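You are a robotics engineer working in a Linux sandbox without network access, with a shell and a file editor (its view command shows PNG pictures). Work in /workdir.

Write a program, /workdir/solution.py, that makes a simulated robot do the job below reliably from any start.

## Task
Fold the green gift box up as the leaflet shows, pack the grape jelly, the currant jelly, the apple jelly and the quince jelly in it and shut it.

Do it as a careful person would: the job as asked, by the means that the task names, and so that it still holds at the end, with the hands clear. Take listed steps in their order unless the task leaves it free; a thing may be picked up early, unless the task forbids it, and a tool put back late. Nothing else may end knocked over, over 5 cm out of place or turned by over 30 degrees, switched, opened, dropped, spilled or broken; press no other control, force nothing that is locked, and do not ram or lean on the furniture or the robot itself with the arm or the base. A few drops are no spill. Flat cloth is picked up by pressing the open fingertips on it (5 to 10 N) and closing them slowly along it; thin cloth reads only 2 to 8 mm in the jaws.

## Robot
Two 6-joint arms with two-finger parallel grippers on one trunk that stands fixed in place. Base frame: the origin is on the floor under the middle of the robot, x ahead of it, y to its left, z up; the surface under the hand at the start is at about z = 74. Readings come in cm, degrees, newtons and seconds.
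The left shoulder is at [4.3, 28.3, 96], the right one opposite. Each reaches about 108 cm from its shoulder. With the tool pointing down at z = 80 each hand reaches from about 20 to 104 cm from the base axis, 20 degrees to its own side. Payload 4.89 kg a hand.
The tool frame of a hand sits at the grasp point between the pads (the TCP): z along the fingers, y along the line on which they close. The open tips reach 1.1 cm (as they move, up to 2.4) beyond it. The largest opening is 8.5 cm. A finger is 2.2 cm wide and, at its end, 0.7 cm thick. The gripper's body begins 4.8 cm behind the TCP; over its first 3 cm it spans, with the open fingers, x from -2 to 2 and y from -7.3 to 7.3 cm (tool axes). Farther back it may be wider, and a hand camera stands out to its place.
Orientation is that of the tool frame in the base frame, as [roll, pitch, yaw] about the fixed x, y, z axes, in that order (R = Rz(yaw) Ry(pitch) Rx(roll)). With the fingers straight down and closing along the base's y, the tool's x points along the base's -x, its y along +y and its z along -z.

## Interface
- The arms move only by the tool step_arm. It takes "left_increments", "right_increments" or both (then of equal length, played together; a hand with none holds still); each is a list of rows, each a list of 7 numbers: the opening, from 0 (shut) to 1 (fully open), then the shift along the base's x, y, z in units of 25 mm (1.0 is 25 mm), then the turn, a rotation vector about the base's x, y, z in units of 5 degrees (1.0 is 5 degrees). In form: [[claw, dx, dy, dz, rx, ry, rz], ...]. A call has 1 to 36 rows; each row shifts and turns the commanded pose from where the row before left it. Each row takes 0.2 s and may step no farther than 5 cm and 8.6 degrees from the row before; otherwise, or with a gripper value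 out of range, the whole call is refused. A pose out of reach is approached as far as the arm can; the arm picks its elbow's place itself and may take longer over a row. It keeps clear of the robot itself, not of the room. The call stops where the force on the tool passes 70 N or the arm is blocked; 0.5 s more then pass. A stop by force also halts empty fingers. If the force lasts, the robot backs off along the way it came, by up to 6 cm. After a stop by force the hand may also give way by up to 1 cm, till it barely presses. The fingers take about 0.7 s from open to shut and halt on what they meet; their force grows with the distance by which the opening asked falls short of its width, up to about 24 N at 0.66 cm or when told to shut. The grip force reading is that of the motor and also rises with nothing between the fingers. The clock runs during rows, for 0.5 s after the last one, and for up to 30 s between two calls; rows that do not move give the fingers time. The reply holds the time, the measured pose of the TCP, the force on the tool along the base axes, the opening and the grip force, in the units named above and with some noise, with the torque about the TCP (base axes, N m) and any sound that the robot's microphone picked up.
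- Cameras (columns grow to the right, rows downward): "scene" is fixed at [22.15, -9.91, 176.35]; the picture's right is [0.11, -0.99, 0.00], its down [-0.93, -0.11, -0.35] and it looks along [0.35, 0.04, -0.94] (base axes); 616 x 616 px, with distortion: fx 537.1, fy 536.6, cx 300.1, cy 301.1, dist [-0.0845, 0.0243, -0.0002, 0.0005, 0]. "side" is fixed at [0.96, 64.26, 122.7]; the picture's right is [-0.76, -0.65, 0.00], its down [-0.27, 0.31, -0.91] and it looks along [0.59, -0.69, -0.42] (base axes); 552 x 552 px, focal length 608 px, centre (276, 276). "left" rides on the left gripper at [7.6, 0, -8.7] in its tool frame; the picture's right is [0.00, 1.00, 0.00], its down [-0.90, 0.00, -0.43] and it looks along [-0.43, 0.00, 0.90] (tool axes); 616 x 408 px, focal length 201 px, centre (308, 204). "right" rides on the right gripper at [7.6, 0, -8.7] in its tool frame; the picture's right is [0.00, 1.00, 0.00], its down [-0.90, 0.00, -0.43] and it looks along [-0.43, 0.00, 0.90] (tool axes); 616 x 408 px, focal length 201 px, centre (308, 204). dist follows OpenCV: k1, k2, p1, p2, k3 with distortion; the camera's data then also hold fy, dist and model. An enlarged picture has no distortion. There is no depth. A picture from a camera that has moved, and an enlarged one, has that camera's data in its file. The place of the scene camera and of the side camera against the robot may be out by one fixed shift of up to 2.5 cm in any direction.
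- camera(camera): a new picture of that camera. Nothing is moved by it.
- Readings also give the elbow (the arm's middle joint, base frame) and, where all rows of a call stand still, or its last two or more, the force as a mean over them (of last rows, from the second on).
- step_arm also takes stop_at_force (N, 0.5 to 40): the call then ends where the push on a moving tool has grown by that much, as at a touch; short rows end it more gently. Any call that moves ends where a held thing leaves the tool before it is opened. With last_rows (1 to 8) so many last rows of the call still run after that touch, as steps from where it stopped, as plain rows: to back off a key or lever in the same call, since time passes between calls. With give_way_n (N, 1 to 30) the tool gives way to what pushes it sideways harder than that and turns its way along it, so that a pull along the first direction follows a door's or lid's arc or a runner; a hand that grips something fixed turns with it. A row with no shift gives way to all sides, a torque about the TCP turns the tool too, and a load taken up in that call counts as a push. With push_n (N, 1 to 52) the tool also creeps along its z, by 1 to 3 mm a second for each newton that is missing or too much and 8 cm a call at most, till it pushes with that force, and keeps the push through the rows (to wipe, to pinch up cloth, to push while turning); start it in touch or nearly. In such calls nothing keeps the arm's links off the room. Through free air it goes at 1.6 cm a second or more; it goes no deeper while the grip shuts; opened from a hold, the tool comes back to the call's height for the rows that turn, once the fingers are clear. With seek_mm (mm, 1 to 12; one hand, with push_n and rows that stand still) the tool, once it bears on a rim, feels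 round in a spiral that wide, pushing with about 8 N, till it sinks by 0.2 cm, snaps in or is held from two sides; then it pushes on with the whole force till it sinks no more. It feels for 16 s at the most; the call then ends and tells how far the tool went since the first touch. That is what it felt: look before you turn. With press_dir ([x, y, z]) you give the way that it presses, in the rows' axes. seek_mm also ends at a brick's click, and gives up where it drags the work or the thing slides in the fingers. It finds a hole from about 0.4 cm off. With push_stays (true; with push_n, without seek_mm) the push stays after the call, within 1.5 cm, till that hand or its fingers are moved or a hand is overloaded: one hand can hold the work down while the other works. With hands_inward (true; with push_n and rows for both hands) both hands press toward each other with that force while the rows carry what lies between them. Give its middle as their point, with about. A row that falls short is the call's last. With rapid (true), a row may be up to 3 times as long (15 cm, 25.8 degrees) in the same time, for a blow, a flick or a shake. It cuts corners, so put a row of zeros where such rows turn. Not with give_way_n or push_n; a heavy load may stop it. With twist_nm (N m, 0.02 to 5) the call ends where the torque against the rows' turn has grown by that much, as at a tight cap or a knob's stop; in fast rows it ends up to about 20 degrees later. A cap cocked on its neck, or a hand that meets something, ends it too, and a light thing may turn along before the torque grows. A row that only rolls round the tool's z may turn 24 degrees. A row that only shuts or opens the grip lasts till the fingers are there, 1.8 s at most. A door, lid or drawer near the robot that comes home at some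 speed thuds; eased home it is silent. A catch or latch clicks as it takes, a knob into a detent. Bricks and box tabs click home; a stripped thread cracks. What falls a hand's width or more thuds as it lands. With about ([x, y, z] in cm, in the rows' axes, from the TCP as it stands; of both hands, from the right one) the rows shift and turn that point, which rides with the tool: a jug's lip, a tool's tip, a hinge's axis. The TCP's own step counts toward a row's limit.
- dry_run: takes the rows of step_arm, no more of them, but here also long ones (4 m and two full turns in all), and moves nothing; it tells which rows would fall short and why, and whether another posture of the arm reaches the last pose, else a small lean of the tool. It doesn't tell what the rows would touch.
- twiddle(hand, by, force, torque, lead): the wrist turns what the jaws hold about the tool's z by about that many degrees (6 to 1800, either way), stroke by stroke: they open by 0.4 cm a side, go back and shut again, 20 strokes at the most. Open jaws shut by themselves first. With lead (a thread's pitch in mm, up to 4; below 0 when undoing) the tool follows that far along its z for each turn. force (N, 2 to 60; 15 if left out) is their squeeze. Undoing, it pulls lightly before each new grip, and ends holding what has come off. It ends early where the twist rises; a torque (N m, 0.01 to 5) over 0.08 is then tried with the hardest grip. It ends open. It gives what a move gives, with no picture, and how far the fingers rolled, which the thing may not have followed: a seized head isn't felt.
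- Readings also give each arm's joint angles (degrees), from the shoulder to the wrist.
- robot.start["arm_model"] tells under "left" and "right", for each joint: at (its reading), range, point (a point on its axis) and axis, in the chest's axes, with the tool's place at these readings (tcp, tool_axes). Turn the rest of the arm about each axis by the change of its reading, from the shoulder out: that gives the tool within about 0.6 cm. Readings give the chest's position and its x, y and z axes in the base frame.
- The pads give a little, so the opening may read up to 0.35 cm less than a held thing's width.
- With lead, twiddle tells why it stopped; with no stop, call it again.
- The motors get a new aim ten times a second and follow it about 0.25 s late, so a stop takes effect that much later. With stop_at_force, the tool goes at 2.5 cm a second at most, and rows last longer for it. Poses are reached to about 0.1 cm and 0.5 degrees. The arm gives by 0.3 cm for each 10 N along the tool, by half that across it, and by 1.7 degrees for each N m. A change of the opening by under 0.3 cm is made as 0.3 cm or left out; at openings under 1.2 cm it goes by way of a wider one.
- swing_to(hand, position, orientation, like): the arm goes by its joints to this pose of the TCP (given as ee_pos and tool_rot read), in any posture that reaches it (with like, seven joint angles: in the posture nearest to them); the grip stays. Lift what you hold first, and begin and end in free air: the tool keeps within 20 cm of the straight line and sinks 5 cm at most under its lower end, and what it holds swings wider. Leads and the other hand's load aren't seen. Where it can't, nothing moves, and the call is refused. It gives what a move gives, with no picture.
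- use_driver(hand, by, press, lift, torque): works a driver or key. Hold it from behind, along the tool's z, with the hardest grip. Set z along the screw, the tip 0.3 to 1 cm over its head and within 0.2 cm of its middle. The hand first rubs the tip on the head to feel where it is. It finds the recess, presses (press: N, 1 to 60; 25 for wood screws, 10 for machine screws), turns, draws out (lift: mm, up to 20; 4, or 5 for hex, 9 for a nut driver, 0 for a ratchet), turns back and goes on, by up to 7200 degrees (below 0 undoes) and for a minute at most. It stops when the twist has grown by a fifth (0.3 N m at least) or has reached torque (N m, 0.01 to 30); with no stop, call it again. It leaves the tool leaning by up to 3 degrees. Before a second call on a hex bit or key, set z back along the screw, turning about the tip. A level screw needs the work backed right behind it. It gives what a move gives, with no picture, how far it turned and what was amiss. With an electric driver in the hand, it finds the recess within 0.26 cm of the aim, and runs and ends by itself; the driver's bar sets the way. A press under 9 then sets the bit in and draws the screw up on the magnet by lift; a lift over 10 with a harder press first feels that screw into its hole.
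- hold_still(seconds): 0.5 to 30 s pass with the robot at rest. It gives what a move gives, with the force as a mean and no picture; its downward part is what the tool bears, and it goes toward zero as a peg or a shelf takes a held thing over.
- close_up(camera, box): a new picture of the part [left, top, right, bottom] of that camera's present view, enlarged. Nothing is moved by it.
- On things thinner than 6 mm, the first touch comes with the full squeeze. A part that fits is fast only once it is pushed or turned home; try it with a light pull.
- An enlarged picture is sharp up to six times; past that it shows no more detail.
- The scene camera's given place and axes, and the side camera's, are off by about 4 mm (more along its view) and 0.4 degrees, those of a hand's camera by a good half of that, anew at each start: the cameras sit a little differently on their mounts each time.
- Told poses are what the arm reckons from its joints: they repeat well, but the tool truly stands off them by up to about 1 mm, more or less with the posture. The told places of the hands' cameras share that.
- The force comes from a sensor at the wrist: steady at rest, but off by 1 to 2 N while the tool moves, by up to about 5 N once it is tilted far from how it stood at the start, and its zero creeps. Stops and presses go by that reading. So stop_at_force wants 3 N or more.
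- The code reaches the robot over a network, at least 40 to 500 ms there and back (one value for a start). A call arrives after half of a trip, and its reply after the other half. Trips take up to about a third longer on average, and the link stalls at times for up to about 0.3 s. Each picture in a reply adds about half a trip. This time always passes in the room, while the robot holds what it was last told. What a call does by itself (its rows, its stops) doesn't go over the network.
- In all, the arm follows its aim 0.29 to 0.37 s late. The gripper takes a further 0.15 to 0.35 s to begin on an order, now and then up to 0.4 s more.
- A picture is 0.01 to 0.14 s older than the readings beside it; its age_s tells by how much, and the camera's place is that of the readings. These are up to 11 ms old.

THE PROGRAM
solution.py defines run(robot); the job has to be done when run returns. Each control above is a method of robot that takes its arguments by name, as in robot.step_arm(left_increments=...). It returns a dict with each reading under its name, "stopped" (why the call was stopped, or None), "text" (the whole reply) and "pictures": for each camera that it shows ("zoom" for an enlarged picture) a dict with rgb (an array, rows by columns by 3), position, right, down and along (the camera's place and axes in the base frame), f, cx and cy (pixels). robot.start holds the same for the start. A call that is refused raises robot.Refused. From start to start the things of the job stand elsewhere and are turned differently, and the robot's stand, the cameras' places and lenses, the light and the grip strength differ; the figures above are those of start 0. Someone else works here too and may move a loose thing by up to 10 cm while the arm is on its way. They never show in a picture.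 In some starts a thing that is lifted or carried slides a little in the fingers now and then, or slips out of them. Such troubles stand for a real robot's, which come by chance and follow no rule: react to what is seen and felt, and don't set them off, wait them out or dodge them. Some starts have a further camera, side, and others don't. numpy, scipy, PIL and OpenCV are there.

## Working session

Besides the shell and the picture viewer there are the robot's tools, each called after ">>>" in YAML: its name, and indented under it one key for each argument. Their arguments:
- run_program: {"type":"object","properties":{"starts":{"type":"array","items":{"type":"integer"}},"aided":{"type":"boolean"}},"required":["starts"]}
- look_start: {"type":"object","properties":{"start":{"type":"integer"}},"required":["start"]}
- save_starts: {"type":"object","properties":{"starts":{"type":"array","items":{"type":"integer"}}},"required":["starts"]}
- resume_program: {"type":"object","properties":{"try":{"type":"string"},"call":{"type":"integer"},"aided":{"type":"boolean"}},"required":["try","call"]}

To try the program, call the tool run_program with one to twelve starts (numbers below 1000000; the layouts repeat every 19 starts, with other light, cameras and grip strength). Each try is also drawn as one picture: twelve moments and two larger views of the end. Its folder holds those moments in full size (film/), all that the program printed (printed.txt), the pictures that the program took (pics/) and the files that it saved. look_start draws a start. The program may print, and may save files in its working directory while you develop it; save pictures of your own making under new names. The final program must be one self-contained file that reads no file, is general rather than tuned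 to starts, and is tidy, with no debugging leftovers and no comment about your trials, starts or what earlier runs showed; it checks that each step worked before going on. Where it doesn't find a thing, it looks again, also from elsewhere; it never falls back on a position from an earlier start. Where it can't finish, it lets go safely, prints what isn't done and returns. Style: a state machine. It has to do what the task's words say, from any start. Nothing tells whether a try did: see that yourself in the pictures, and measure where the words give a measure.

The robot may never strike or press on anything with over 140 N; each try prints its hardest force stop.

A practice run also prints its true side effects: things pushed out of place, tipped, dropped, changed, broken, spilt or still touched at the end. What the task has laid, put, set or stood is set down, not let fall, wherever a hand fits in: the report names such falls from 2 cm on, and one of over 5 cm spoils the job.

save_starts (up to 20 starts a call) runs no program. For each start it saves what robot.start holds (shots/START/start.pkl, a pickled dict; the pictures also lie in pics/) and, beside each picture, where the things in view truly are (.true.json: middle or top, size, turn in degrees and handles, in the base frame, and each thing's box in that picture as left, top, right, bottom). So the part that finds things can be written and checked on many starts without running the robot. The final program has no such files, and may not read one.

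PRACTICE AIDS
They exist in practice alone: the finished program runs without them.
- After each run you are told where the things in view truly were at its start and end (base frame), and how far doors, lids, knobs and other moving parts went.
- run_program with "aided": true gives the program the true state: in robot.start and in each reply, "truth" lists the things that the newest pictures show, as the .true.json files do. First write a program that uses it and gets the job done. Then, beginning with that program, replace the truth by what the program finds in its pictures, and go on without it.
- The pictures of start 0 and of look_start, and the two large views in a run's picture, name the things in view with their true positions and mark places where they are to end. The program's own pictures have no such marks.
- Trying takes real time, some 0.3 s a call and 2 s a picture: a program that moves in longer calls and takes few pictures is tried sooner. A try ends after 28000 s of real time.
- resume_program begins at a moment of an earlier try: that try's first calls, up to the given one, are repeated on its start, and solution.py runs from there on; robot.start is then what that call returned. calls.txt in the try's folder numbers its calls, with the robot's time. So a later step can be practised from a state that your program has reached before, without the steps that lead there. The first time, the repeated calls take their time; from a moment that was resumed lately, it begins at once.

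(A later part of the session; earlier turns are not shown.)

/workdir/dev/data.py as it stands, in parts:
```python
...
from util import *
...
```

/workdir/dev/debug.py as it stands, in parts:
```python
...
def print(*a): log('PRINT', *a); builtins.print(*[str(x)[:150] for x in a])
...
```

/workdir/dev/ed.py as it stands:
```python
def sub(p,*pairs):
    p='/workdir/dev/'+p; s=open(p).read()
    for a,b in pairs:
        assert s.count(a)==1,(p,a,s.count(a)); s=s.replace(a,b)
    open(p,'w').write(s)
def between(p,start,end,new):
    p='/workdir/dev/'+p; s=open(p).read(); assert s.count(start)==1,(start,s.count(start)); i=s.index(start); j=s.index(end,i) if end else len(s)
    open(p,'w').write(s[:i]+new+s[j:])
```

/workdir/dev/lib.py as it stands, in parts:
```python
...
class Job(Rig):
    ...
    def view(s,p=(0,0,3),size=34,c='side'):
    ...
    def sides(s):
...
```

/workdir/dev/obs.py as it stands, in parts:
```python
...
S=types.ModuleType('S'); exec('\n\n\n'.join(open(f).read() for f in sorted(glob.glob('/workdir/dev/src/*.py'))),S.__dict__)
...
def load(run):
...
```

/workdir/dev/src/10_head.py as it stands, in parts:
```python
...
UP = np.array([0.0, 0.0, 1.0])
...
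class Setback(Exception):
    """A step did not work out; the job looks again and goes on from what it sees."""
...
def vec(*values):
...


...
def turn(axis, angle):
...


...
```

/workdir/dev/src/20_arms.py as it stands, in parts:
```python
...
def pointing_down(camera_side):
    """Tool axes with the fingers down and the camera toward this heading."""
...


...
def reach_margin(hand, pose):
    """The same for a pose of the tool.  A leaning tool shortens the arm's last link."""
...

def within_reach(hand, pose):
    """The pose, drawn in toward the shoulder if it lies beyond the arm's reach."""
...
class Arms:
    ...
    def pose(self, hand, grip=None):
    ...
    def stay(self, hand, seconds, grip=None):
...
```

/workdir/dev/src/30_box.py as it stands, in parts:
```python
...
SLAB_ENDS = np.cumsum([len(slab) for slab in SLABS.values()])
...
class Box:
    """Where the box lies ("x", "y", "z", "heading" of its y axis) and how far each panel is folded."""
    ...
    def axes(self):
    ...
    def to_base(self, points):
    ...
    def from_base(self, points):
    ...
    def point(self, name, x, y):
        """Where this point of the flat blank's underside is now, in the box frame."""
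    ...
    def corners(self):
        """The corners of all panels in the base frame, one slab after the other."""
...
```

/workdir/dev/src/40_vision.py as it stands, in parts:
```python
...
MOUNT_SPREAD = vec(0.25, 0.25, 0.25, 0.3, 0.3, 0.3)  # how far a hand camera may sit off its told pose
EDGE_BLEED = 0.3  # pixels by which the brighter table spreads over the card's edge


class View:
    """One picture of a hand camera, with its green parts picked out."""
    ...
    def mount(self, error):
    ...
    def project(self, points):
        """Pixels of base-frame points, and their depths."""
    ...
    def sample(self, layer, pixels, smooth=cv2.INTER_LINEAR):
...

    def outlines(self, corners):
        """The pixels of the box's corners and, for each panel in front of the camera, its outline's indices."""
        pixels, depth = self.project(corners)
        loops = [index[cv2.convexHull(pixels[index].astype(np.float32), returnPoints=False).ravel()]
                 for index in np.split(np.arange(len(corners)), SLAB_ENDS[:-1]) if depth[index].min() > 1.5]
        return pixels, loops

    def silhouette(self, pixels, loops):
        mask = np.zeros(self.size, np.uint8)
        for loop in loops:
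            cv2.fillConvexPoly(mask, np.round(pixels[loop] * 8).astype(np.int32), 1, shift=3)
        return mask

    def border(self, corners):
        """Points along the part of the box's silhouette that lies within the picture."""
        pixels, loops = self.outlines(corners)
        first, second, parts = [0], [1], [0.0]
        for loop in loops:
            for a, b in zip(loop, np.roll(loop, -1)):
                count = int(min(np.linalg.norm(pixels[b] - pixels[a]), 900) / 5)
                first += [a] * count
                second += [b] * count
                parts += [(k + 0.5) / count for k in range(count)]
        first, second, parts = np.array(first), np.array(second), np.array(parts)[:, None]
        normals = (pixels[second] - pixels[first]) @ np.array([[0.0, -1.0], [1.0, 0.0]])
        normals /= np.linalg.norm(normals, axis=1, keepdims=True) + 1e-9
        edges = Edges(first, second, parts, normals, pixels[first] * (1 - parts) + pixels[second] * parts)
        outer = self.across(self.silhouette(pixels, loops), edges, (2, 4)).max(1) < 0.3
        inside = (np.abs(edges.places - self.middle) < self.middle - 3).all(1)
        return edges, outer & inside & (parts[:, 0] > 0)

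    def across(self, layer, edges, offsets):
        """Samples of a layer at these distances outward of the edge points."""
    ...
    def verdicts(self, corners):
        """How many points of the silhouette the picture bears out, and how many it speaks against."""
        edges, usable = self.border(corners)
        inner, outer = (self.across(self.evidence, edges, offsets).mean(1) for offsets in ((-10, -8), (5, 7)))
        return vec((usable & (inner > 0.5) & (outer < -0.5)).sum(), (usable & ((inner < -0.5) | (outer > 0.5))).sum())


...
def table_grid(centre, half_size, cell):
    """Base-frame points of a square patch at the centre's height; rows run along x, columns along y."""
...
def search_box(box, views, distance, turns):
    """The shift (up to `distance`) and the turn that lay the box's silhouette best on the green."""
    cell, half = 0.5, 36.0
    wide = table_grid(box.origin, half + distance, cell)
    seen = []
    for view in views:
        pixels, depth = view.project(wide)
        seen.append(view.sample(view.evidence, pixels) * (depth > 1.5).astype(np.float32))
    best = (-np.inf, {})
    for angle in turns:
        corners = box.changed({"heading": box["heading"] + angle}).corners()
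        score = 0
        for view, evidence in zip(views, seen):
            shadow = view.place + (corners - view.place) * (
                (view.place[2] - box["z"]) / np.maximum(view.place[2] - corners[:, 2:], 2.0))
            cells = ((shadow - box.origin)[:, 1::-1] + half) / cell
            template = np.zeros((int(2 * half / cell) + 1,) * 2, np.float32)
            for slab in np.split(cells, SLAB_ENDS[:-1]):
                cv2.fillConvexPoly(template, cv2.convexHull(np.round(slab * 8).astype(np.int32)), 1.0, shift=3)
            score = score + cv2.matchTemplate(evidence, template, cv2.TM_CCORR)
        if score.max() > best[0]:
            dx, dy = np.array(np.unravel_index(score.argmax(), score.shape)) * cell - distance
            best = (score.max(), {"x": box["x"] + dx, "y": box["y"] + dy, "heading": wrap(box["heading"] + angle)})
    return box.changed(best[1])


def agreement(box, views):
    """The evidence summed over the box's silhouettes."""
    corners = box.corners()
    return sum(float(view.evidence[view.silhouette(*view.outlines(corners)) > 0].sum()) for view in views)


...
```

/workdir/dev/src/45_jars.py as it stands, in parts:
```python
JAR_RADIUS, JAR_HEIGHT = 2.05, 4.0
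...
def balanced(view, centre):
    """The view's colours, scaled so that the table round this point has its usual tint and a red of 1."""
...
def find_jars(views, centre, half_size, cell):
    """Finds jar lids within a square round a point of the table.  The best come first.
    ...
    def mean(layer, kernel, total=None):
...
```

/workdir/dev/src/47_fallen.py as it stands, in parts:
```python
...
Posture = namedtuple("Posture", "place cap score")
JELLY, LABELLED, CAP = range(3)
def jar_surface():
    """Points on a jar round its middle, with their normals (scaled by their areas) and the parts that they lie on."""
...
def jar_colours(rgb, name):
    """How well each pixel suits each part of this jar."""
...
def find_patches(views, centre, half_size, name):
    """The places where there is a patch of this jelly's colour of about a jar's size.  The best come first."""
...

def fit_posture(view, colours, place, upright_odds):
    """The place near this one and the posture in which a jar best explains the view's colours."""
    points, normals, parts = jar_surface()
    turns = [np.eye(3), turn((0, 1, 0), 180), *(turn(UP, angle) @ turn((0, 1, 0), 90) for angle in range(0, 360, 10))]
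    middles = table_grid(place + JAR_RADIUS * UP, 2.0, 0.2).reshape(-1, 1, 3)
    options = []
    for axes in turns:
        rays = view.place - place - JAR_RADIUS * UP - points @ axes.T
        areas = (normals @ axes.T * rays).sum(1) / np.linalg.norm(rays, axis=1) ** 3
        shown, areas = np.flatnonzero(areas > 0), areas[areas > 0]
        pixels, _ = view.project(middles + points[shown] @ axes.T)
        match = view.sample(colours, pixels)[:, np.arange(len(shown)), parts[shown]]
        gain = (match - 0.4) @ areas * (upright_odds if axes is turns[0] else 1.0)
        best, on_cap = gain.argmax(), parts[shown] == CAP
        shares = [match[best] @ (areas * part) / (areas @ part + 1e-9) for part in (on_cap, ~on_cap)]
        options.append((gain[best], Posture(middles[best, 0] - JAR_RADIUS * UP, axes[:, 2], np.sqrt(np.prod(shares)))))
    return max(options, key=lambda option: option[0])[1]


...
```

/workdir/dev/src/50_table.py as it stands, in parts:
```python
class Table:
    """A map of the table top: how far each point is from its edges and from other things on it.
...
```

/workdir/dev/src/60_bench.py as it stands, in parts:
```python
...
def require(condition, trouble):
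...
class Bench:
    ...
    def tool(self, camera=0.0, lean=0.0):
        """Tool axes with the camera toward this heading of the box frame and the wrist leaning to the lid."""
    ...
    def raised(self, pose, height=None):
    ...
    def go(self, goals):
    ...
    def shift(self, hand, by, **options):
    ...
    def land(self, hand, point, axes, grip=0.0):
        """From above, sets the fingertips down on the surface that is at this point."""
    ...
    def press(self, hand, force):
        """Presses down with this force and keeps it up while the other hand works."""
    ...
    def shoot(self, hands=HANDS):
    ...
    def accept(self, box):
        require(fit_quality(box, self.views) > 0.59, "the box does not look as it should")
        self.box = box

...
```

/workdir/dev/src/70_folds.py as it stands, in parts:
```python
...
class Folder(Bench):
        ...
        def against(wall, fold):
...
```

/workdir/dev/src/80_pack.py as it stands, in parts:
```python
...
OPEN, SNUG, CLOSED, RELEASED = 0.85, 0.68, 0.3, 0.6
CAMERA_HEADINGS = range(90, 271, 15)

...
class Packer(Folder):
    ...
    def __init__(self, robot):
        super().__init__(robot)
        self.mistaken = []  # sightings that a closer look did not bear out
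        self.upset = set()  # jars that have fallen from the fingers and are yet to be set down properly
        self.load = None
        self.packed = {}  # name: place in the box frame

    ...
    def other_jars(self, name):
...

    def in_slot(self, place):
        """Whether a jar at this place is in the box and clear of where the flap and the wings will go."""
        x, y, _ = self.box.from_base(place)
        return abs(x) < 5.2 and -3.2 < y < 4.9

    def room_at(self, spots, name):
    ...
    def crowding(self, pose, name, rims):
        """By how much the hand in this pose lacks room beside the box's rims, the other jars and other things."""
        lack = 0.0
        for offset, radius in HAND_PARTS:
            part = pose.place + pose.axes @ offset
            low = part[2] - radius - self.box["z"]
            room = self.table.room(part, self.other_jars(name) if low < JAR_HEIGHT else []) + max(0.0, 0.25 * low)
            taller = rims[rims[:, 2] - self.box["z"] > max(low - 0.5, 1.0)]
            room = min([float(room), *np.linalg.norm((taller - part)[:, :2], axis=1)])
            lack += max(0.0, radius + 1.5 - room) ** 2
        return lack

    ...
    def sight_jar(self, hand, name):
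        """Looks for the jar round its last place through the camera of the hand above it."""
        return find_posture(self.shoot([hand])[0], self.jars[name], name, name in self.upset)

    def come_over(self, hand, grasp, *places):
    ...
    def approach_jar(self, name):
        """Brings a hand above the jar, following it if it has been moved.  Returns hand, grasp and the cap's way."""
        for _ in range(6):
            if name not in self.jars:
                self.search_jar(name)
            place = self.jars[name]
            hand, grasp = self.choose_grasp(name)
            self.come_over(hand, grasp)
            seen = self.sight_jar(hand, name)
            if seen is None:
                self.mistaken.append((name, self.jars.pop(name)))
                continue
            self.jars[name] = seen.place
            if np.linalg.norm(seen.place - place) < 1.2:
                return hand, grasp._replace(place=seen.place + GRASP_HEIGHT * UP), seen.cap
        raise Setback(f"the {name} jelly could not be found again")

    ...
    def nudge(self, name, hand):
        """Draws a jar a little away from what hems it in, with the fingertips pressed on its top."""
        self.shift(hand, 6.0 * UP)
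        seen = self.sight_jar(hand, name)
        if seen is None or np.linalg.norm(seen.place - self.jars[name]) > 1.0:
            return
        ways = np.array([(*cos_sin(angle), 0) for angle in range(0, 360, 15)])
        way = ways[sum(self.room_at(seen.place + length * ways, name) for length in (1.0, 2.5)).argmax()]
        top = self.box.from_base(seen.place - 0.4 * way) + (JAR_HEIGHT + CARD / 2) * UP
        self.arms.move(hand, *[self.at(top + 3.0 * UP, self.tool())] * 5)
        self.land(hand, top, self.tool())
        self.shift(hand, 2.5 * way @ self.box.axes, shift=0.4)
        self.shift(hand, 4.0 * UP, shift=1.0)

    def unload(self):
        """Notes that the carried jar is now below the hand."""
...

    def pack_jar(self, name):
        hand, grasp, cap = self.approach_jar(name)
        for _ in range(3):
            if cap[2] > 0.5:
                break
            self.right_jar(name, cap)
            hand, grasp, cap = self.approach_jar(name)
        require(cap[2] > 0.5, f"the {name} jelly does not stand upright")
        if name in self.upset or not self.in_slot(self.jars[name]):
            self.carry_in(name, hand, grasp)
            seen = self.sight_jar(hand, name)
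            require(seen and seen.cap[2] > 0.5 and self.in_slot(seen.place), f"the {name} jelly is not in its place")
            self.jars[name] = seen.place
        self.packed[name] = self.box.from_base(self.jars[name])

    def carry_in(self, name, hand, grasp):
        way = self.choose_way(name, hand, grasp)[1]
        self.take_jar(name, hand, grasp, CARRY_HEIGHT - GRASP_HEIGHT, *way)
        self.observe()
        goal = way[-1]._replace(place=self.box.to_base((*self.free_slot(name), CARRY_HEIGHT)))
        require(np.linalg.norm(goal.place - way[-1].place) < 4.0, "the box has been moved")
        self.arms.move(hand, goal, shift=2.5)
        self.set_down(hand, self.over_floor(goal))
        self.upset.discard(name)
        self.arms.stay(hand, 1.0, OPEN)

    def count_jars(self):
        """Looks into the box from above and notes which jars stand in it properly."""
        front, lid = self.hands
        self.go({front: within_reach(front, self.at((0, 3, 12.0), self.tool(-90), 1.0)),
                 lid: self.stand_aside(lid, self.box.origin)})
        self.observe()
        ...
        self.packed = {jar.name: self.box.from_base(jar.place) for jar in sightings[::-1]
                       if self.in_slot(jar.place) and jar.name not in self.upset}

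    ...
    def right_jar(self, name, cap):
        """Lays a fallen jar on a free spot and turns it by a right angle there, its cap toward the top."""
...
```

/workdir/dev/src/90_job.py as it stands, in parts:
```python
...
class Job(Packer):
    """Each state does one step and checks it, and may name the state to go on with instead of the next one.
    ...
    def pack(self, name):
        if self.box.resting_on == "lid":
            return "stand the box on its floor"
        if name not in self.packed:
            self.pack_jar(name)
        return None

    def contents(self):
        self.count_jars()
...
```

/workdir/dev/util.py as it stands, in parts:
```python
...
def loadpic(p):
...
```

View /workdir/dev/o.png

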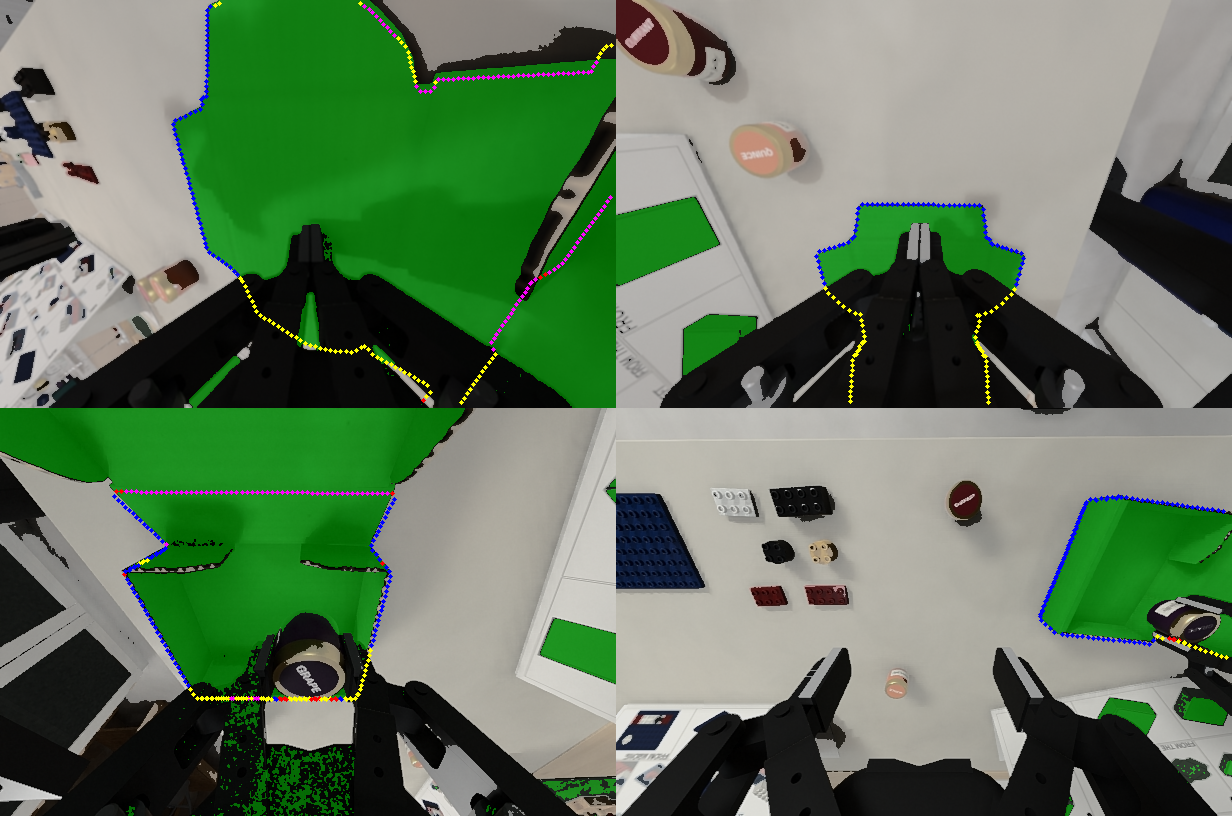

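```bash
cd /workdir && python - <<'EOF'
import sys; sys.path.insert(0,'dev')
from ed import *
between('src/40_vision.py','    def outlines(self','        first, second, parts = [0]','''    def outlines(self, corners):
        """The pixels of the box's corners and, for each panel wholly ahead of the camera, its outline's indices."""
        pixels, depth = self.project(corners)
        loops = [index[cv2.convexHull(pixels[index].astype(np.float32), returnPoints=False).ravel()]
                 for index in np.split(np.arange(len(corners)), SLAB_ENDS[:-1]) if depth[index].min() > NEAREST]
        return pixels, loops

    def silhouette(self, corners):
        """The mask of the box.  Panels that reach behind the camera are cut off just ahead of it."""
        mask = np.zeros(self.size, np.uint8)
        for slab in np.split(corners, SLAB_ENDS[:-1]):
            depth = (slab - self.place) @ self.axes[:, 2:] - NEAREST
            ahead = depth[:, 0] > 0
            if ahead.any():
                parts = depth[ahead, None] / (depth[ahead, None] - depth[~ahead])
                cuts = slab[ahead, None] + parts * (slab[~ahead] - slab[ahead, None])
                pixels, _ = self.project(np.vstack([slab[ahead], *cuts]))
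                cv2.fillConvexPoly(mask, cv2.convexHull(np.round(pixels * 8).astype(np.int32)), 1, shift=3)
        return mask

    def border(self, corners):
        """Points along the part of the box's silhouette that lies within the picture."""
        pixels, loops = self.outlines(corners)
''')
sub('src/40_vision.py',("self.silhouette(pixels, loops), edges","self.silhouette(corners), edges"),("view.silhouette(*view.outlines(corners))","view.silhouette(corners)"),
 ("EDGE_BLEED = 0.3  # pixels by which the brighter table spreads over the card's edge\n","EDGE_BLEED = 0.3  # pixels by which the brighter table spreads over the card's edge\nNEAREST = 1.5  # the least depth at which a camera sees things\n"),
 ("(depth > 1.5).astype","(depth > NEAREST).astype"))
EOF
sed -n 40,75p dev/src/40_vision.py; python dev/t13.py 041_start85:22 041_start94:37; cat dev/redo.py; python dev/t12.py
```

```text
    def sample(self, layer, pixels, smooth=cv2.INTER_LINEAR):
        pixels = pixels.astype(np.float32)
        return cv2.remap(np.asarray(layer, np.float32), pixels[..., 0], pixels[..., 1], smooth)

    def outlines(self, corners):
        """The pixels of the box's corners and, for each panel wholly ahead of the camera, its outline's indices."""
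        pixels, depth = self.project(corners)
        loops = [index[cv2.convexHull(pixels[index].astype(np.float32), returnPoints=False).ravel()]
                 for index in np.split(np.arange(len(corners)), SLAB_ENDS[:-1]) if depth[index].min() > NEAREST]
        return pixels, loops

    def silhouette(self, corners):
        """The mask of the box.  Panels that reach behind the camera are cut off just ahead of it."""
        mask = np.zeros(self.size, np.uint8)
        for slab in np.split(corners, SLAB_ENDS[:-1]):
            depth = (slab - self.place) @ self.axes[:, 2:] - NEAREST
            ahead = depth[:, 0] > 0
            if ahead.any():
                parts = depth[ahead, None] / (depth[ahead, None] - depth[~ahead])
                cuts = slab[ahead, None] + parts * (slab[~ahead] - slab[ahead, None])
                pixels, _ = self.project(np.vstack([slab[ahead], *cuts]))
                cv2.fillConvexPoly(mask, cv2.convexHull(np.round(pixels * 8).astype(np.int32)), 1, shift=3)
        return mask

    def border(self, corners):
        """Points along the part of the box's silhouette that lies within the picture."""
        pixels, loops = self.outlines(corners)
        first, second, parts = [0], [1], [0.0]
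        for loop in loops:
            for a, b in zip(loop, np.roll(loop, -1)):
                count = int(min(np.linalg.norm(pixels[b] - pixels[a]), 900) / 5)
                first += [a] * count
                second += [b] * count
                parts += [(k + 0.5) / count for k in range(count)]
        first, second, parts = np.array(first), np.array(second), np.array(parts)[:, None]
        normals = (pixels[second] - pixels[first]) @ np.array([[0.0, -1.0], [1.0, 0.0]])
041_start85:22 agree 116299.0 116299.0 q 0.7016574585635359
[62. 49.]
[65.  0.]
041_start94:37 agree 82631.0 61398.0 q 0.8681818181818182
[89. 20.]
[102.   4.]
"""redo.py RUNGLOB [all]: re-runs locate_box on recorded observations, from the true previous state"""
from obs import *
from multiprocessing import Pool
def short(n): return ''.join(w[0] for w in n.split()) if ' ' in n else n
def one(o):
    V=views(o); T=truebox(o); st=dict(o['before'])
    for k in S.PANELS:
        if k not in o['doubtful'] and k in o['true']: st[k]=T[k]
    t=time.process_time(); b=S.locate_box(S.Box(st,o['on']),V,o['doubtful']); t=time.process_time()-t
    e=np.array([b['x']-T['x'],b['y']-T['y'],S.wrap(b['heading']-T['heading'])])
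    c=sum(v.verdicts(b.corners()) for v in V); q0=S.fit_quality(S.Box(o['after'],o['on']),V)
    return f"{o['tag']} {o['state'][-14:]} {b.resting_on[0]} e{e} q={S.fit_quality(b,V):.2f} n={c[0]:.0f} (was {q0:.2f}) "+' '.join(f"{short(k)}={b[k]:.0f}/{T[k]:.0f}" for k in o['doubtful'])
if __name__=='__main__':
    O=[o for d in sorted(glob.glob('/workdir/runs/'+sys.argv[1])) for o in load(d.split('/')[-1]) if 'after' in o and o['true']]
    with Pool(2) as p:
        for l in p.imap(one,O): print(l)
(408, 5, 3)
mode 0
   right [0.74 0.77 0.84 0.95 0.98 0.98 0.99]
   1cm [0.12 0.16 0.2  0.4  0.65 0.73 0.94]
   2cm [0.   0.01 0.02 0.12 0.38 0.53 0.59]
   4cm [0.   0.   0.   0.05 0.24 0.4  0.46]
   10deg [0.08 0.12 0.15 0.26 0.4  0.49 0.53]
mode 1
   right [0.82 0.85 0.9  0.97 0.98 0.99 0.99]
   1cm [0.16 0.26 0.35 0.61 0.85 0.9  0.96]
   2cm [0.01 0.04 0.08 0.23 0.49 0.61 0.76]
   4cm [0.   0.   0.01 0.08 0.32 0.45 0.53]
   10deg [0.08 0.14 0.17 0.36 0.56 0.72 0.74]
mode 2
   right [0.75 0.78 0.81 0.95 0.98 0.98 0.99]
   1cm [0.16 0.22 0.3  0.54 0.79 0.85 0.93]
   2cm [0.01 0.02 0.04 0.19 0.44 0.56 0.61]
   4cm [0.   0.   0.01 0.06 0.28 0.44 0.51]
   10deg [0.08 0.13 0.16 0.32 0.48 0.64 0.67]
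```

```bash
cd /workdir && for s in 57 63 65 82; do echo "#### $s"; awk '/dropping/{f=1} f' runs/041_start$s/log.txt | grep -v "^  obs\|^== " | cut -c1-140 | awk '{k=$0; gsub(/[0-9]/,"",k); c[k]++; if(c[k]<=3) print}' | head -24; done
```

```text
#### 57
  dropping grape [-3.4 -7.5 10. ] 1
PRINT pack the grape jelly: dropped on purpose
  sight31 c291 left grape [63.5 22. ] cap [-0.2  1.   0. ] s0.80 ([63.2, 22.1, 76.1], 90)
  sight32 c293 left grape [63.2 22. ] cap [0. 1. 0.] s0.66 ([63.2, 22.1, 76.1], 90)
  righting grape [0. 1. 0.]
   moved in hand grape [ 0.06  0.02 -1.26] 90 4.17
   moved in hand grape [ 0.47  0.31 -0.95] 0 4.02
  sight33 c313 left grape [57.2 30. ] cap [0. 0. 1.] s0.78 ([57.2, 30.1, 76.0], 0)
  sight35 c327 left grape [63.5 14.2] cap [0. 0. 1.] s0.76 ([63.5, 14.0, 76.3], 0)
  sight36 c329 right currant [ 63.9 -33.1] cap [0. 0. 1.] s0.82 ([63.9, -32.9, 76.0], 0)
  sight38 c344 right currant [64.1  8.5] cap [0. 0. 1.] s0.77 ([63.9, 8.3, 76.3], 0)
  sight39 c346 left apple [69.7 30.3] cap [0. 0. 1.] s0.83 ([69.8, 30.4, 76.0], 0)
  dropping apple [ 3.4 -9.8 10. ] 1
PRINT pack the apple jelly: dropped on purpose
  sight42 c362 left apple None ([56.3, 21.1, 76.0], 0)
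  sight43 c370 right apple None ([56.3, 21.1, 76.0], 0)
  sight44 c378 right apple None ([56.3, 21.1, 76.0], 0)
PRINT pack the apple jelly: the apple jelly is not to be seen
  sight47 c404 left apple None ([56.3, 21.1, 76.0], 0)
  sight48 c412 right apple None ([56.3, 21.1, 76.0], 0)
PRINT pack the apple jelly: the apple jelly is not to be seen
  sight52 c446 left apple None ([56.3, 21.1, 76.0], 0)
PRINT pack the apple jelly: the apple jelly is not to be seen
PRINT Not done: pack the apple jelly, pack the quince jelly, check the contents, shut the lid
#### 63
  dropping apple [ -1.4 -21.3  10. ] 1
PRINT pack the apple jelly: dropped on purpose
  sight43 c339 left apple [81.4 33.4] cap [0. 0. 1.] s0.83 ([81.4, 33.4, 76.0], 0)
  sight44 c341 left apple [81.4 33.4] cap [0. 0. 1.] s0.83 ([81.4, 33.4, 76.0], 0)
  sight46 c355 left apple [67.  16.9] cap [0. 0. 1.] s0.69 ([67.3, 17.2, 76.3], 0)
  sight47 c357 right quince [ 77.5 -35.3] cap [0. 0. 1.] s0.91 ([77.7, -35.2, 76.0], 0)
  dropping quince [ 1.7  3.9 10. ] 48
PRINT pack the quince jelly: dropped on purpose
  sight50 c374 left quince [63.9 12.9] cap [-0.9 -0.5  0. ] s0.87 ([63.9, 12.8, 76.4], 90)
  sight51 c376 left quince [63.9 13. ] cap [-0.8 -0.6  0. ] s0.77 ([63.9, 12.8, 76.4], 90)
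  righting quince [-0.77 -0.64  0.  ]
  nudging quince
  sight52 c380 left quince [64.  12.9] cap [-0.8 -0.6  0. ] s0.78 ([63.9, 12.8, 76.4], 90)
PRINT pack the quince jelly: the fingers found no room beside the quince jelly
  sight55 c394 left quince [63.8 13.2] cap [-0.8 -0.6  0. ] s0.76 ([63.7, 13.1, 76.4], 90)
  righting quince [-0.77 -0.64  0.  ]
  nudging quince
  sight56 c398 left quince [63.7 13.3] cap [-0.8 -0.6  0. ] s0.76 ([63.7, 13.1, 76.4], 90)
PRINT pack the quince jelly: the fingers found no room beside the quince jelly
  righting quince [-0.77 -0.64  0.  ]
  nudging quince
PRINT pack the quince jelly: the fingers found no room beside the quince jelly
PRINT Not done: pack the quince jelly, check the contents, shut the lid
end call 459 t=988.2 real 1301
#### 65
  dropping grape [-3.4 -3.1 10. ] 1
PRINT pack the grape jelly: dropped on purpose
  sight35 c307 left grape [70.8 13.2] cap [0. 0. 1.] s0.78 ([70.8, 13.3, 76.3], 0)
  sight37 c320 left grape [70.5 11.4] cap [0. 0. 1.] s0.77 ([70.6, 11.2, 76.3], 0)
  sight38 c322 right currant [ 69.2 -35.5] cap [0. 0. 1.] s0.81 ([69.2, -35.4, 76.0], 0)
  sight40 c337 right currant [71.2  5.9] cap [0. 0. 1.] s0.75 ([71.2, 5.7, 76.3], 0)
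  sight41 c339 left apple [87.3 27.3] cap [0. 0. 1.] s0.81 ([87.3, 27.2, 76.0], 0)
  dropping apple [ 3.4 -2.9 10. ] 1
PRINT pack the apple jelly: dropped on purpose
  sight44 c355 left apple None ([63.8, 11.2, 76.3], 0)
  sight45 c363 right apple None ([63.8, 11.2, 76.3], 0)
  sight46 c371 right apple None ([63.8, 11.2, 76.3], 0)
  sight47 c379 left apple [63.7 11.3] cap [0. 0. 1.] s0.94 ([63.8, 11.2, 76.3], 0)
  sight48 c381 left apple None ([63.8, 11.2, 76.3], 0)
  sight49 c389 left apple [63.8 11.3] cap [0. 0. 1.] s0.94 ([63.8, 11.2, 76.3], 0)
PRINT pack the apple jelly: the apple jelly could not be found again
  sight52 c398 left apple None ([63.8, 11.2, 76.3], 0)
PRINT pack the apple jelly: the apple jelly could not be found again
PRINT pack the apple jelly: the apple jelly could not be found again
PRINT Not done: pack the apple jelly, pack the quince jelly, check the contents, shut the lid
end call 539 t=1161.8 real 1458
#### 82
  dropping currant [-8.9 50.2 10. ] 48
PRINT pack the currant jelly: dropped on purpose
  sight35 c296 right currant [ 64.2 -49. ] cap [-0.9  0.3  0. ] s0.92 ([66.0, -35.0, 76.1], 90)
  sight36 c298 right currant None ([66.0, -35.0, 76.1], 90)
  sight37 c306 right currant [ 64.1 -49.8] cap [-0.9  0.3  0. ] s0.94 ([66.0, -35.0, 76.1], 90)
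  sight38 c308 right currant None ([66.0, -35.0, 76.1], 90)
  sight39 c316 right currant [ 64.1 -49.8] cap [-0.9  0.3  0. ] s0.92 ([66.0, -35.0, 76.1], 90)
  sight40 c318 right currant None ([66.0, -35.0, 76.1], 90)
PRINT pack the currant jelly: the currant jelly could not be found again
  sight43 c333 right currant [ 64.1 -49.3] cap [-0.9  0.3  0. ] s0.93 ([66.0, -35.0, 76.1], 90)
PRINT pack the currant jelly: the currant jelly could not be found again
PRINT pack the currant jelly: the currant jelly could not be found again
PRINT Not done: pack the currant jelly, pack the apple jelly, pack the quince jelly, check the contents, shut the lid
end call 468 t=957.3 real 1286
```

```bash
cd /workdir && python - <<'EOF'
import sys; sys.path.insert(0,'dev')
from ed import *
between('src/40_vision.py','        inner, outer = (self.across(self.evidence','        return vec((usable','''        rim, deeper, outer = (self.across(self.evidence, edges, (k - 1, k + 1)).mean(1) for k in (-6, -11, 6))
        inner = np.maximum(rim, deeper)  # the card's cut edge is not green
''')
sub('src/60_bench.py',("self.views) > 0.59","self.views) > 0.6"))
EOF
for s in 86 99 94 74; do echo "#### $s"; awk '/dropping/{f=1} f' runs/041_start$s/log.txt | grep -v "^  obs\|^== " | cut -c1-140 | awk '{k=$0; gsub(/[0-9]/,"",k); c[k]++; if(c[k]<=3) print}' | head -26; done; python dev/obs.py 041_start57:42 041_start65:44
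```

```text
#### 86
  dropping grape [  3.2 -17.4  10. ] 1
PRINT pack the grape jelly: dropped on purpose
  sight31 c282 left grape [72.6 20.4] cap [1.  0.2 0. ] s0.72 ([72.7, 20.3, 76.1], 90)
  sight32 c284 left grape [72.6 20.3] cap [1. 0. 0.] s0.79 ([72.7, 20.3, 76.1], 90)
  righting grape [1. 0. 0.]
   moved in hand grape [-0.04 -0.08 -1.09] 90 4.0
  nudging grape
  sight33 c297 left grape [64.8 20.2] cap [0.6 0.8 0. ] s0.84 ([64.7, 20.2, 76.1], 90)
PRINT pack the grape jelly: the fingers found no room beside the grape jelly
  sight36 c311 left grape [64.9 20.1] cap [0.6 0.8 0. ] s0.83 ([64.9, 20.1, 76.0], 90)
  righting grape [0.64 0.77 0.  ]
   moved in hand grape [-0.03 -0.09 -1.22] 90 4.0
  nudging grape
  sight37 c324 left grape [65.  19.9] cap [0.6 0.8 0. ] s0.85 ([64.9, 20.0, 76.0], 90)
PRINT pack the grape jelly: the fingers found no room beside the grape jelly
  sight40 c338 left grape [65. 20.] cap [0.5 0.9 0. ] s0.85 ([64.9, 20.0, 76.0], 90)
  righting grape [0.5  0.87 0.  ]
   moved in hand grape [-0.17  0.06 -1.24] 90 4.0
  nudging grape
  sight41 c351 left grape [65.  19.9] cap [0.6 0.8 0. ] s0.84 ([64.8, 20.0, 76.0], 90)
PRINT pack the grape jelly: the fingers found no room beside the grape jelly
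  righting grape [0.64 0.77 0.  ]
   moved in hand grape [-0.05 -0.12 -1.2 ] 90 4.0
  sight48 c392 left grape [64.  20.4] cap [0.6 0.8 0. ] s0.85 ([64.2, 20.5, 76.0], 90)
  righting grape [0.64 0.77 0.  ]
   moved in hand grape [-0.02 -0.09 -1.16] 90 4.0
#### 99
  dropping grape [-5.   4.1 10. ] 1
PRINT pack the grape jelly: dropped on purpose
  sight33 c304 right grape [ 74.4 -12.8] cap [0. 0. 1.] s0.74 ([74.1, -12.9, 76.3], 0)
  nudging grape
  sight34 c307 right grape [ 74.5 -12.8] cap [0. 0. 1.] s0.77 ([74.2, -12.9, 76.3], 0)
PRINT pack the grape jelly: the fingers found no room beside the grape jelly
  sight37 c321 right grape [ 74.5 -12.9] cap [0. 0. 1.] s0.73 ([74.2, -12.9, 76.3], 0)
  nudging grape
PRINT pack the grape jelly: the fingers found no room beside the grape jelly
  nudging grape
PRINT pack the grape jelly: the fingers found no room beside the grape jelly
  sight45 c355 right grape [ 74.4 -13. ] cap [0. 0. 1.] s0.74 ([74.2, -13.0, 76.3], 0)
  sight46 c358 right grape [ 74.4 -13. ] cap [0. 0. 1.] s0.78 ([74.2, -13.0, 76.3], 0)
PRINT Not done: pack the grape jelly, pack the currant jelly, pack the apple jelly, pack the quince jelly, check the contents, shut the lid
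end call 382 t=696.1 real 1075
#### 94
  dropping currant [  4.5 -24.2  10. ] 1
PRINT pack the currant jelly: dropped on purpose
  sight54 c436 right currant [ 66.6 -40.5] cap [0.9 0.3 0. ] s0.86 ([66.6, -40.1, 76.1], 90)
  sight55 c438 right currant [ 66.7 -40.4] cap [0.9 0.3 0. ] s0.84 ([66.6, -40.1, 76.1], 90)
  righting currant [0.94 0.34 0.  ]
   moved in hand currant [ 0.04 -0.02 -1.15] 90 4.0
   moved in hand currant [ 0.35  0.49 -1.06] 0 4.0
  sight56 c458 right currant [ 66.7 -40.5] cap [0. 0. 1.] s0.85 ([66.7, -40.3, 76.0], 0)
   moved in hand currant [ 0.05  0.11 -1.69] 0 4.03
  sight58 c472 right currant [ 70.6 -21.2] cap [0. 0. 1.] s0.80 ([70.8, -20.9, 76.3], 0)
  sight59 c474 left apple [75.2 17.8] cap [0. 0. 1.] s0.76 ([75.4, 17.8, 76.0], 0)
  dropping apple [-12.5  37.1  10. ] 1
PRINT pack the apple jelly: dropped on purpose
  sight62 c489 left apple [84.8 16.7] cap [-0.2 -1.   0. ] s0.74 ([84.3, 16.9, 76.0], 0)
  righting apple [-0.17 -0.98  0.  ]
   moved in hand apple [-0.45  0.04 -1.19] 0 4.03
   moved in hand apple [-0.17 -1.03 -0.61] 90 4.03
  sight63 c509 left apple [82.6 20.6] cap [0.2 1.  0. ] s0.73 ([82.6, 20.7, 76.1], 90)
  righting apple [0.17 0.98 0.  ]
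   moved in hand apple [ 0.14 -0.01 -1.24] 90 4.0
   moved in hand apple [ 0.14  0.48 -0.92] 0 4.03
  sight64 c529 left apple [82.9 20.5] cap [ 0. -1.  0.] s0.74 ([82.6, 20.5, 76.0], 0)
  righting apple [-0. -1.  0.]
   moved in hand apple [-0.04 -1.11 -0.55] 90 4.09
  sight65 c549 left apple [82.2 20.4] cap [0. 1. 0.] s0.80 ([82.6, 20.4, 76.1], 90)
  sight66 c551 left apple [82.1 20.4] cap [0. 1. 0.] s0.77 ([82.6, 20.4, 76.1], 90)
#### 74
  dropping currant [-3.4 -2.9 10. ] 1
PRINT pack the currant jelly: dropped on purpose
  sight37 c321 right currant [ 67.2 -10.8] cap [0. 0. 1.] s0.77 ([67.0, -10.8, 76.3], 0)
  sight39 c334 right currant [66.7 -9.9] cap [0. 0. 1.] s0.78 ([66.8, -9.8, 76.3], 0)
  sight40 c336 left apple [75.9 29.6] cap [0. 0. 1.] s0.81 ([76.1, 29.6, 76.0], 0)
  dropping apple [-12.5   9.6  10. ] 1
PRINT pack the apple jelly: dropped on purpose
  sight43 c352 left apple [80.9  0.6] cap [0. 0. 1.] s0.81 ([81.0, 0.6, 76.0], 0)
  sight44 c354 left apple [80.9  0.7] cap [0. 0. 1.] s0.85 ([81.0, 0.6, 76.0], 0)
  sight46 c369 left apple [60.6 -3.6] cap [0. 0. 1.] s0.74 ([60.6, -3.8, 76.3], 0)
  sight47 c371 right quince [ 65.9 -38.4] cap [0. 0. 1.] s0.91 ([66.0, -38.1, 76.0], 0)
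  dropping quince [ -0.9 -30.5  10. ] 1
PRINT pack the quince jelly: dropped on purpose
  sight50 c386 right quince [ 65.9 -38.7] cap [0. 0. 1.] s0.88 ([66.0, -38.5, 76.0], 0)
  sight51 c388 right quince [ 66.1 -38.7] cap [0. 0. 1.] s0.90 ([66.0, -38.5, 76.0], 0)
  sight53 c402 right quince [60.5 -9.3] cap [0. 0. 1.] s0.82 ([60.3, -9.4, 76.3], 0)
  packed {'g': [-3.2, 3.3], 'q': [3.4, -1.8], 'a': [3.5, 3.7], 'c': [-3.1, -1.9]}
PRINT The box is folded, packed and shut.
end call 424 t=874.6 real 1220
pics mismatch /workdir/runs/041_start57 214 222
```

```bash
cd /workdir && sed -n 285,300p runs/041_start86/calls.txt | cut -c1-260; cat > dev/t14.py <<'EOF'
from obs import *
st=pickle.load(open('/workdir/runs/041_start86/saved.pkl','rb')); k=sorted(st)[-3]; st=st[k]; print(k,st['state'],st['jars'],st['box']['x'],st['box']['y'])
class R: start={h+k:v for h in S.HANDS for k,v in (('_ee_pos',[50,0,90]),('_tool_rot',[180,0,180]),('_width',8.5))}
j=S.Job(R); j.box=S.Box(st['box'],st['on']); j.jars=st['jars']; j.table=S.Table.__new__(S.Table); j.table.__dict__=st['table']
print(j.table.edges)
j.come_over=lambda *a:None; j.set_down=lambda *a:None; j.arms.move=lambda *a,**k:None
rims=j.box.to_base(j.box.rims())
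def tj(name,hand,g,lift,*way):
    for p in (g,*way): print(hand,p.place,'z',p.axes[:,2],'x',p.axes[:,0],'crowd',j.crowding(p,name,rims),'reach',S.reach_margin(hand,p))
j.take_jar=tj
j.right_jar('grape',np.array([.64,.77,0]))
EOF
python dev/t14.py; cat dev/src/50_table.py | sed -n 55,90p
```

```text
285 681.2 s step_arm
286 684.9 s step_arm
287 688.0 s step_arm
288 689.7 s step_arm
289 692.2 s step_arm
290 695.7 s step_arm
291 697.5 s step_arm
292 700.2 s step_arm
293 702.4 s step_arm
294 706.7 s step_arm
295 709.8 s step_arm
296 711.4 s step_arm
297 711.9 s camera
298 716.6 s step_arm
299 718.6 s step_arm
300 720.6 s step_arm
336 pack the grape jelly {'currant': array([ 58.25, -40.75,  73.95]), 'apple': array([74.75, 28.  , 73.95]), 'grape': array([64.95, 20.08, 73.95]), 'quince': array([ 92.25, -28.  ,  73.95])} 70.85283558039932 2.304295569052433
[(array([-1.,  0.,  0.]), np.float64(17.5)), (array([0.01, 1.  , 0.  ]), np.float64(37.5))]
left [64.95 20.08 77.15] z [ 0.  0. -1.] x [-0.77  0.64  0.  ] crowd 0.0 reach 28.879717408074214
left [64.95 20.08 83.95] z [ 0.  0. -1.] x [-0.77  0.64  0.  ] crowd 0.0 reach 27.944418435059703
left [65.59 20.85 76.57] z [-0.55 -0.67 -0.5 ] x [-0.32 -0.38  0.87] crowd 0.0 reach 13.477354495621727
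left [64.58 19.64 78.99] z [ 0.32  0.38 -0.87] x [-0.55 -0.67 -0.5 ] crowd 0.0 reach 30.62719518161177
        """Adds the clearest line that lies about in this direction, beyond the standing things, if there is one."""
        best, distances = (0.3, None), np.arange(4.0, 62.0, self.CELL)
        for angle in np.arange(heading - 10, heading + 10.1, 0.5):
            c, s = cos_sin(angle)
            along = np.arange(-half_length, half_length, 1.0)[:, None] * vec(-s, c, 0)
            points = self.centre + distances[:, None, None] * vec(c, s, 0) + along
            values = np.where(self.from_edge(points) > 0, self._look_up(edginess, points), np.nan)
            known = np.isfinite(values).sum(1)
            weakest = np.sort(values, 1)[np.arange(len(values)), known // 4]
            usual = np.nansum(values, 1) / np.maximum(known, 1)
            beyond = distances > ((standing - self.centre) @ vec(c, s, 0)).max()
            merit = np.where(beyond & (known > 20), (weakest + usual) / 2 - np.roll(usual, 6), 0)
            if merit.max() > best[0]:
                best = (merit.max(), (vec(c, s, 0), distances[merit.argmax()]))
        if best[1]:
            self.edges.append(best[1])

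    def _look_up(self, layer, points):
        cells = np.clip(np.round((points[..., :2] - self.corner) / self.CELL).astype(int), 0, len(layer) - 1)
        return layer[cells[..., 0], cells[..., 1]]

    def from_edge(self, points):
        inside = np.full(points.shape[:-1], 99.0)
        for outward, distance in self.edges:
            inside = np.minimum(inside, distance - (points - self.centre) @ outward)
        return inside

    def room(self, points, jars):
        """How far the points are from the nearest jar or other thing, the latter being known less well."""
        room = self._look_up(self.distance, points) - 1.0
        for place in jars:
            room = np.minimum(room, np.hypot(points[..., 0] - place[0], points[..., 1] - place[1]) - JAR_RADIUS)
        return room
```

```bash
cd /workdir && python - <<'EOF'
import sys; sys.path.insert(0,'dev')
from ed import *
sub('src/40_vision.py',('''    def silhouette(self, corners):
        """The mask of the box.  Panels that reach behind the camera are cut off just ahead of it."""
        mask = np.zeros(self.size, np.uint8)
        for slab in np.split(corners, SLAB_ENDS[:-1]):
''','''    def silhouette(self, corners):
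        return self.mask(np.split(corners, SLAB_ENDS[:-1]))

    def screened(self, corners, point):
        """The mask of those panels that stand between the camera and this point."""
        return self.mask([slab for slab in np.split(corners, SLAB_ENDS[:-1])
                          if np.prod((vec(self.place, point) - slab[0]) @ (slab[len(slab) // 2] - slab[0])) < 0])

    def mask(self, slabs):
        """The pixels that these slabs cover.  What reaches behind the camera is cut off just ahead of it."""
        mask = np.zeros(self.size, np.uint8)
        for slab in slabs:
'''))
s=open('dev/src/47_fallen.py').read()
s=s[:s.index('def fit_posture')]+'''def fit_posture(sights, corners, place, upright_odds):
    """The place near this one and the posture in which a jar best explains the colours in these views of it.

    What the box, with these corners, hides of the jar counts neither for nor against.
    """
    points, normals, parts = jar_surface()
    turns = [np.eye(3), turn((0, 1, 0), 180), *(turn(UP, angle) @ turn((0, 1, 0), 90) for angle in range(0, 360, 10))]
    middle = place + JAR_RADIUS * UP
    middles = table_grid(middle, 2.0, 0.2).reshape(-1, 1, 3)
    sights = [(view, np.dstack([colours, view.screened(corners, middle)]).astype(np.float32))
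              for view, colours in sights]
    options = []
    for axes in turns:
        matched = visible = 0
        for view, layers in sights:
            rays = view.place - middle - points @ axes.T
            areas = (normals @ axes.T * rays).sum(1) / np.linalg.norm(rays, axis=1) ** 3
            shown = np.flatnonzero(areas > 0)
            samples = view.sample(layers, view.project(middles + points[shown] @ axes.T)[0])
            weights = areas[shown] * (1 - samples[..., -1])
            groups = np.stack([parts[shown] == CAP, parts[shown] != CAP], 1)
            matched = matched + (weights * samples[:, np.arange(len(shown)), parts[shown]]) @ groups
            visible = visible + weights @ groups
        gain = (matched - 0.4 * visible).sum(1) * (upright_odds if axes is turns[0] else 1.0)
        best = gain.argmax()
        score = np.sqrt(np.prod(matched[best] / (visible[best] + 1e-9)))
        options.append((gain[best], Posture(middles[best, 0] - JAR_RADIUS * UP, axes[:, 2], score)))
    return max(options, key=lambda option: option[0])[1]


def find_posture(views, box, centre, name):
    """The jar as close views show it round this point, or None.  On a single view it is taken to be likely upright."""
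    spots = [jar for jar in find_jars(views, centre, 13.0, 0.1) if jar.name == name][:1]
    spots += find_patches(views, centre, 13.0, name)[:3]
    sights = [(view, jar_colours(rgb, name)) for view in views if (rgb := balanced(view, centre)) is not None]
    postures = [fit_posture(sights, box.corners(), spot.place, 1.25 if len(views) == 1 else 1.0) for spot in spots]
    return max((posture for posture in postures if posture.score > 0.6), default=None,
               key=lambda posture: posture.score - 0.02 * np.linalg.norm(posture.place - centre))
'''
open('dev/src/47_fallen.py','w').write(s)
p='src/80_pack.py'
sub(p,("self.upset = set()  # jars that have fallen from the fingers and are yet to be set down properly","self.upset = set()  # jars that have fallen from the fingers and may rest any way up"),
("self.other_jars(name) if low < JAR_HEIGHT else []) + max(0.0, 0.25 * low)","self.other_jars(name) if low < JAR_HEIGHT + 2.5 else []) + max(0.0, low / 4)"),
('''    def in_slot(self, place):
        """Whether a jar at this place is in the box and clear of where the flap and the wings will go."""
        x, y, _ = self.box.from_base(place)
        return abs(x) < 5.2 and -3.2 < y < 4.9
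''','''    def lets_lid_shut(self, place):
        """Whether a jar at this place is in the box and clear of where the flap and the wings will go."""
        x, y, _ = self.box.from_base(place)
        return abs(x) < 5.6 and -3.2 < y < 5.2

    def in_slot(self, place):
        """Whether it also leaves room for the other jars and the fingers that bring them."""
        x, y, _ = self.box.from_base(place)
        return self.lets_lid_shut(place) and abs(x) > 2.4 and not -1.2 < y < 2.8
'''),
('''        """Looks for the jar round its last place through the camera of the hand above it."""
        return find_posture(self.shoot([hand])[0], self.jars[name], name, name in self.upset)
''','''        """Looks for the jar round its last place with the hand above it; for a fallen one from several sides."""
        views, here = self.shoot([hand]), self.arms.pose(hand)
        if name in self.upset:
            for heading in (90, 180, 270):
                self.go({hand: within_reach(hand, self.raised(here._replace(axes=pointing_down(heading))))})
                views += self.shoot([hand])
            self.go({hand: here})
        return find_posture(views, self.box, self.jars[name], name)
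'''),
('''        self.land(hand, top, self.tool())
        self.shift(hand, 2.5''','''        self.land(hand, top, self.tool())
        self.press(hand, 5.0)
        self.shift(hand, 2.5'''),
("        self.shift(hand, 4.0 * UP, shift=1.0)\n\n    def unload","        self.shift(hand, 4.0 * UP, shift=1.0)\n\n    def unload"),
("        self.upset.discard(name)\n",""),
("if self.in_slot(jar.place) and jar.name not in self.upset}","if self.lets_lid_shut(jar.place)}"))
between(p,'    def pack_jar(self','    def carry_in','''    def pack_jar(self, name, neatly):
        """Stands the jar in a slot.  If that need not be done neatly, one that has fallen into the box may stay."""
        hand, grasp, cap = self.approach_jar(name)
        if neatly or not self.lets_lid_shut(self.jars[name]):
            for _ in range(3):
                if cap[2] < 0.5:
                    self.upset.add(name)
                    self.right_jar(name, cap)
                    hand, grasp, cap = self.approach_jar(name)
            require(cap[2] > 0.5, f"the {name} jelly does not stand upright")
            self.upset.discard(name)
            if not self.in_slot(self.jars[name]):
                self.carry_in(name, hand, grasp)
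        elif cap[2] < 0.5:
            print(f"The {name} jelly is in the box, but could not be stood upright.")
        self.packed[name] = self.box.from_base(self.jars[name])

''')
sub(p,('''        self.arms.stay(hand, 1.0, OPEN)
''','''        self.arms.stay(hand, 1.0, OPEN)
        seen = self.sight_jar(hand, name)
        if not (seen and seen.cap[2] > 0.5 and self.lets_lid_shut(seen.place)):
            self.upset.add(name)
            raise Setback(f"the {name} jelly is not in its place")
        self.jars[name] = seen.place
'''),
('''            if seen is None:
                self.mistaken.append((name, self.jars.pop(name)))
                continue
''','''            if seen is None and name not in self.upset and self.box_is_near(place):
                self.upset.add(name)
                continue
            if seen is None:
                self.mistaken.append((name, self.jars.pop(name)))
                continue
''') if False else ("CAMERA_HEADINGS = range","CAMERA_HEADINGS = range"))
sub('src/90_job.py',('''        if name not in self.packed:
            self.pack_jar(name)
        return None''','''        if name not in self.packed:
            self.pack_jar(name, neatly=self.effort < 3)
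        return None'''),('''            if name not in self.packed:
                self.pack_jar(name)

''','''            if name not in self.packed:
                self.upset.add(name)
                self.pack_jar(name, neatly=self.effort < 3)

'''))
EOF
cat > dev/t15.py <<'EOF'
"""re-runs find_posture on recorded single-view sightings"""
from obs import *
from multiprocessing import Pool
def one(a):
    o,b=a; h,n=o['pics'][-1]; v=S.View(h,loadpic(o['M'][n])); v.mount(o['mounts'][h])
    t=time.process_time(); r=S.find_posture([v],b,o['place'],o['jar']); t=time.process_time()-t
    T=o['T'][o['jar']+' jelly']; up=T.get('tilt',0)<30
    e=r and np.linalg.norm(r.place[:2]-T['centre'][:2])
    return o['tag'],o['jar'],up,r and r.cap[2]>.5,e,r and r.score,t
if __name__=='__main__':
    A=[]
    for d in sorted(glob.glob('/workdir/runs/'+sys.argv[1])):
        for o in load(d.split('/')[-1]):
            if 'after' in o: b=S.Box(o['after'],o['on'])
            if 'jar' in o: A.append((o,b))
    with Pool(2) as p: R=p.map(one,A)
    for r in R:
        if r[4] is None or r[4]>.6 or r[2]!=r[3] or r[5]<.66: print(r)
    ok=[r for r in R if r[4] is not None]; print(len(R),'err',np.percentile([r[4] for r in ok],[50,90,99]),'score',np.percentile([r[5] for r in ok],[0,5,50]),'t',np.mean([r[6] for r in R]))
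EOF
python --version; python dev/t15.py '040*'; python dev/t15.py '041_start[68][25]'
```

```text
Python 3.13.15Traceback (most recent call last):
  File "/workdir/dev/t15.py", line 16, in <module>
    with Pool(2) as p: R=p.map(one,A)
                         ~~~~~^^^^^^^
    return self._map_async(func, iterable, mapstar, chunksize).get()
           ~~~~~~~~~~~~~~~~~~~~~~~~~~~~~~~~~~~~~~~~~~~~~~~~~~~~~~~^^
    raise self._value
    put(task)
    ~~~^^^^^^
    self._send_bytes(_ForkingPickler.dumps(obj))
                     ~~~~~~~~~~~~~~~~~~~~~^^^^^
    cls(buf, protocol).dump(obj)
    ~~~~~~~~~~~~~~~~~~~~~~~^^^^^
_pickle.PicklingError: Can't pickle <class 'S.Box'>: import of module 'S' failed
Traceback (most recent call last):
  File "/workdir/dev/t15.py", line 16, in <module>
    with Pool(2) as p: R=p.map(one,A)
                         ~~~~~^^^^^^^
_pickle.PicklingError: Can't pickle <class 'S.Box'>: import of module 'S' failed
```

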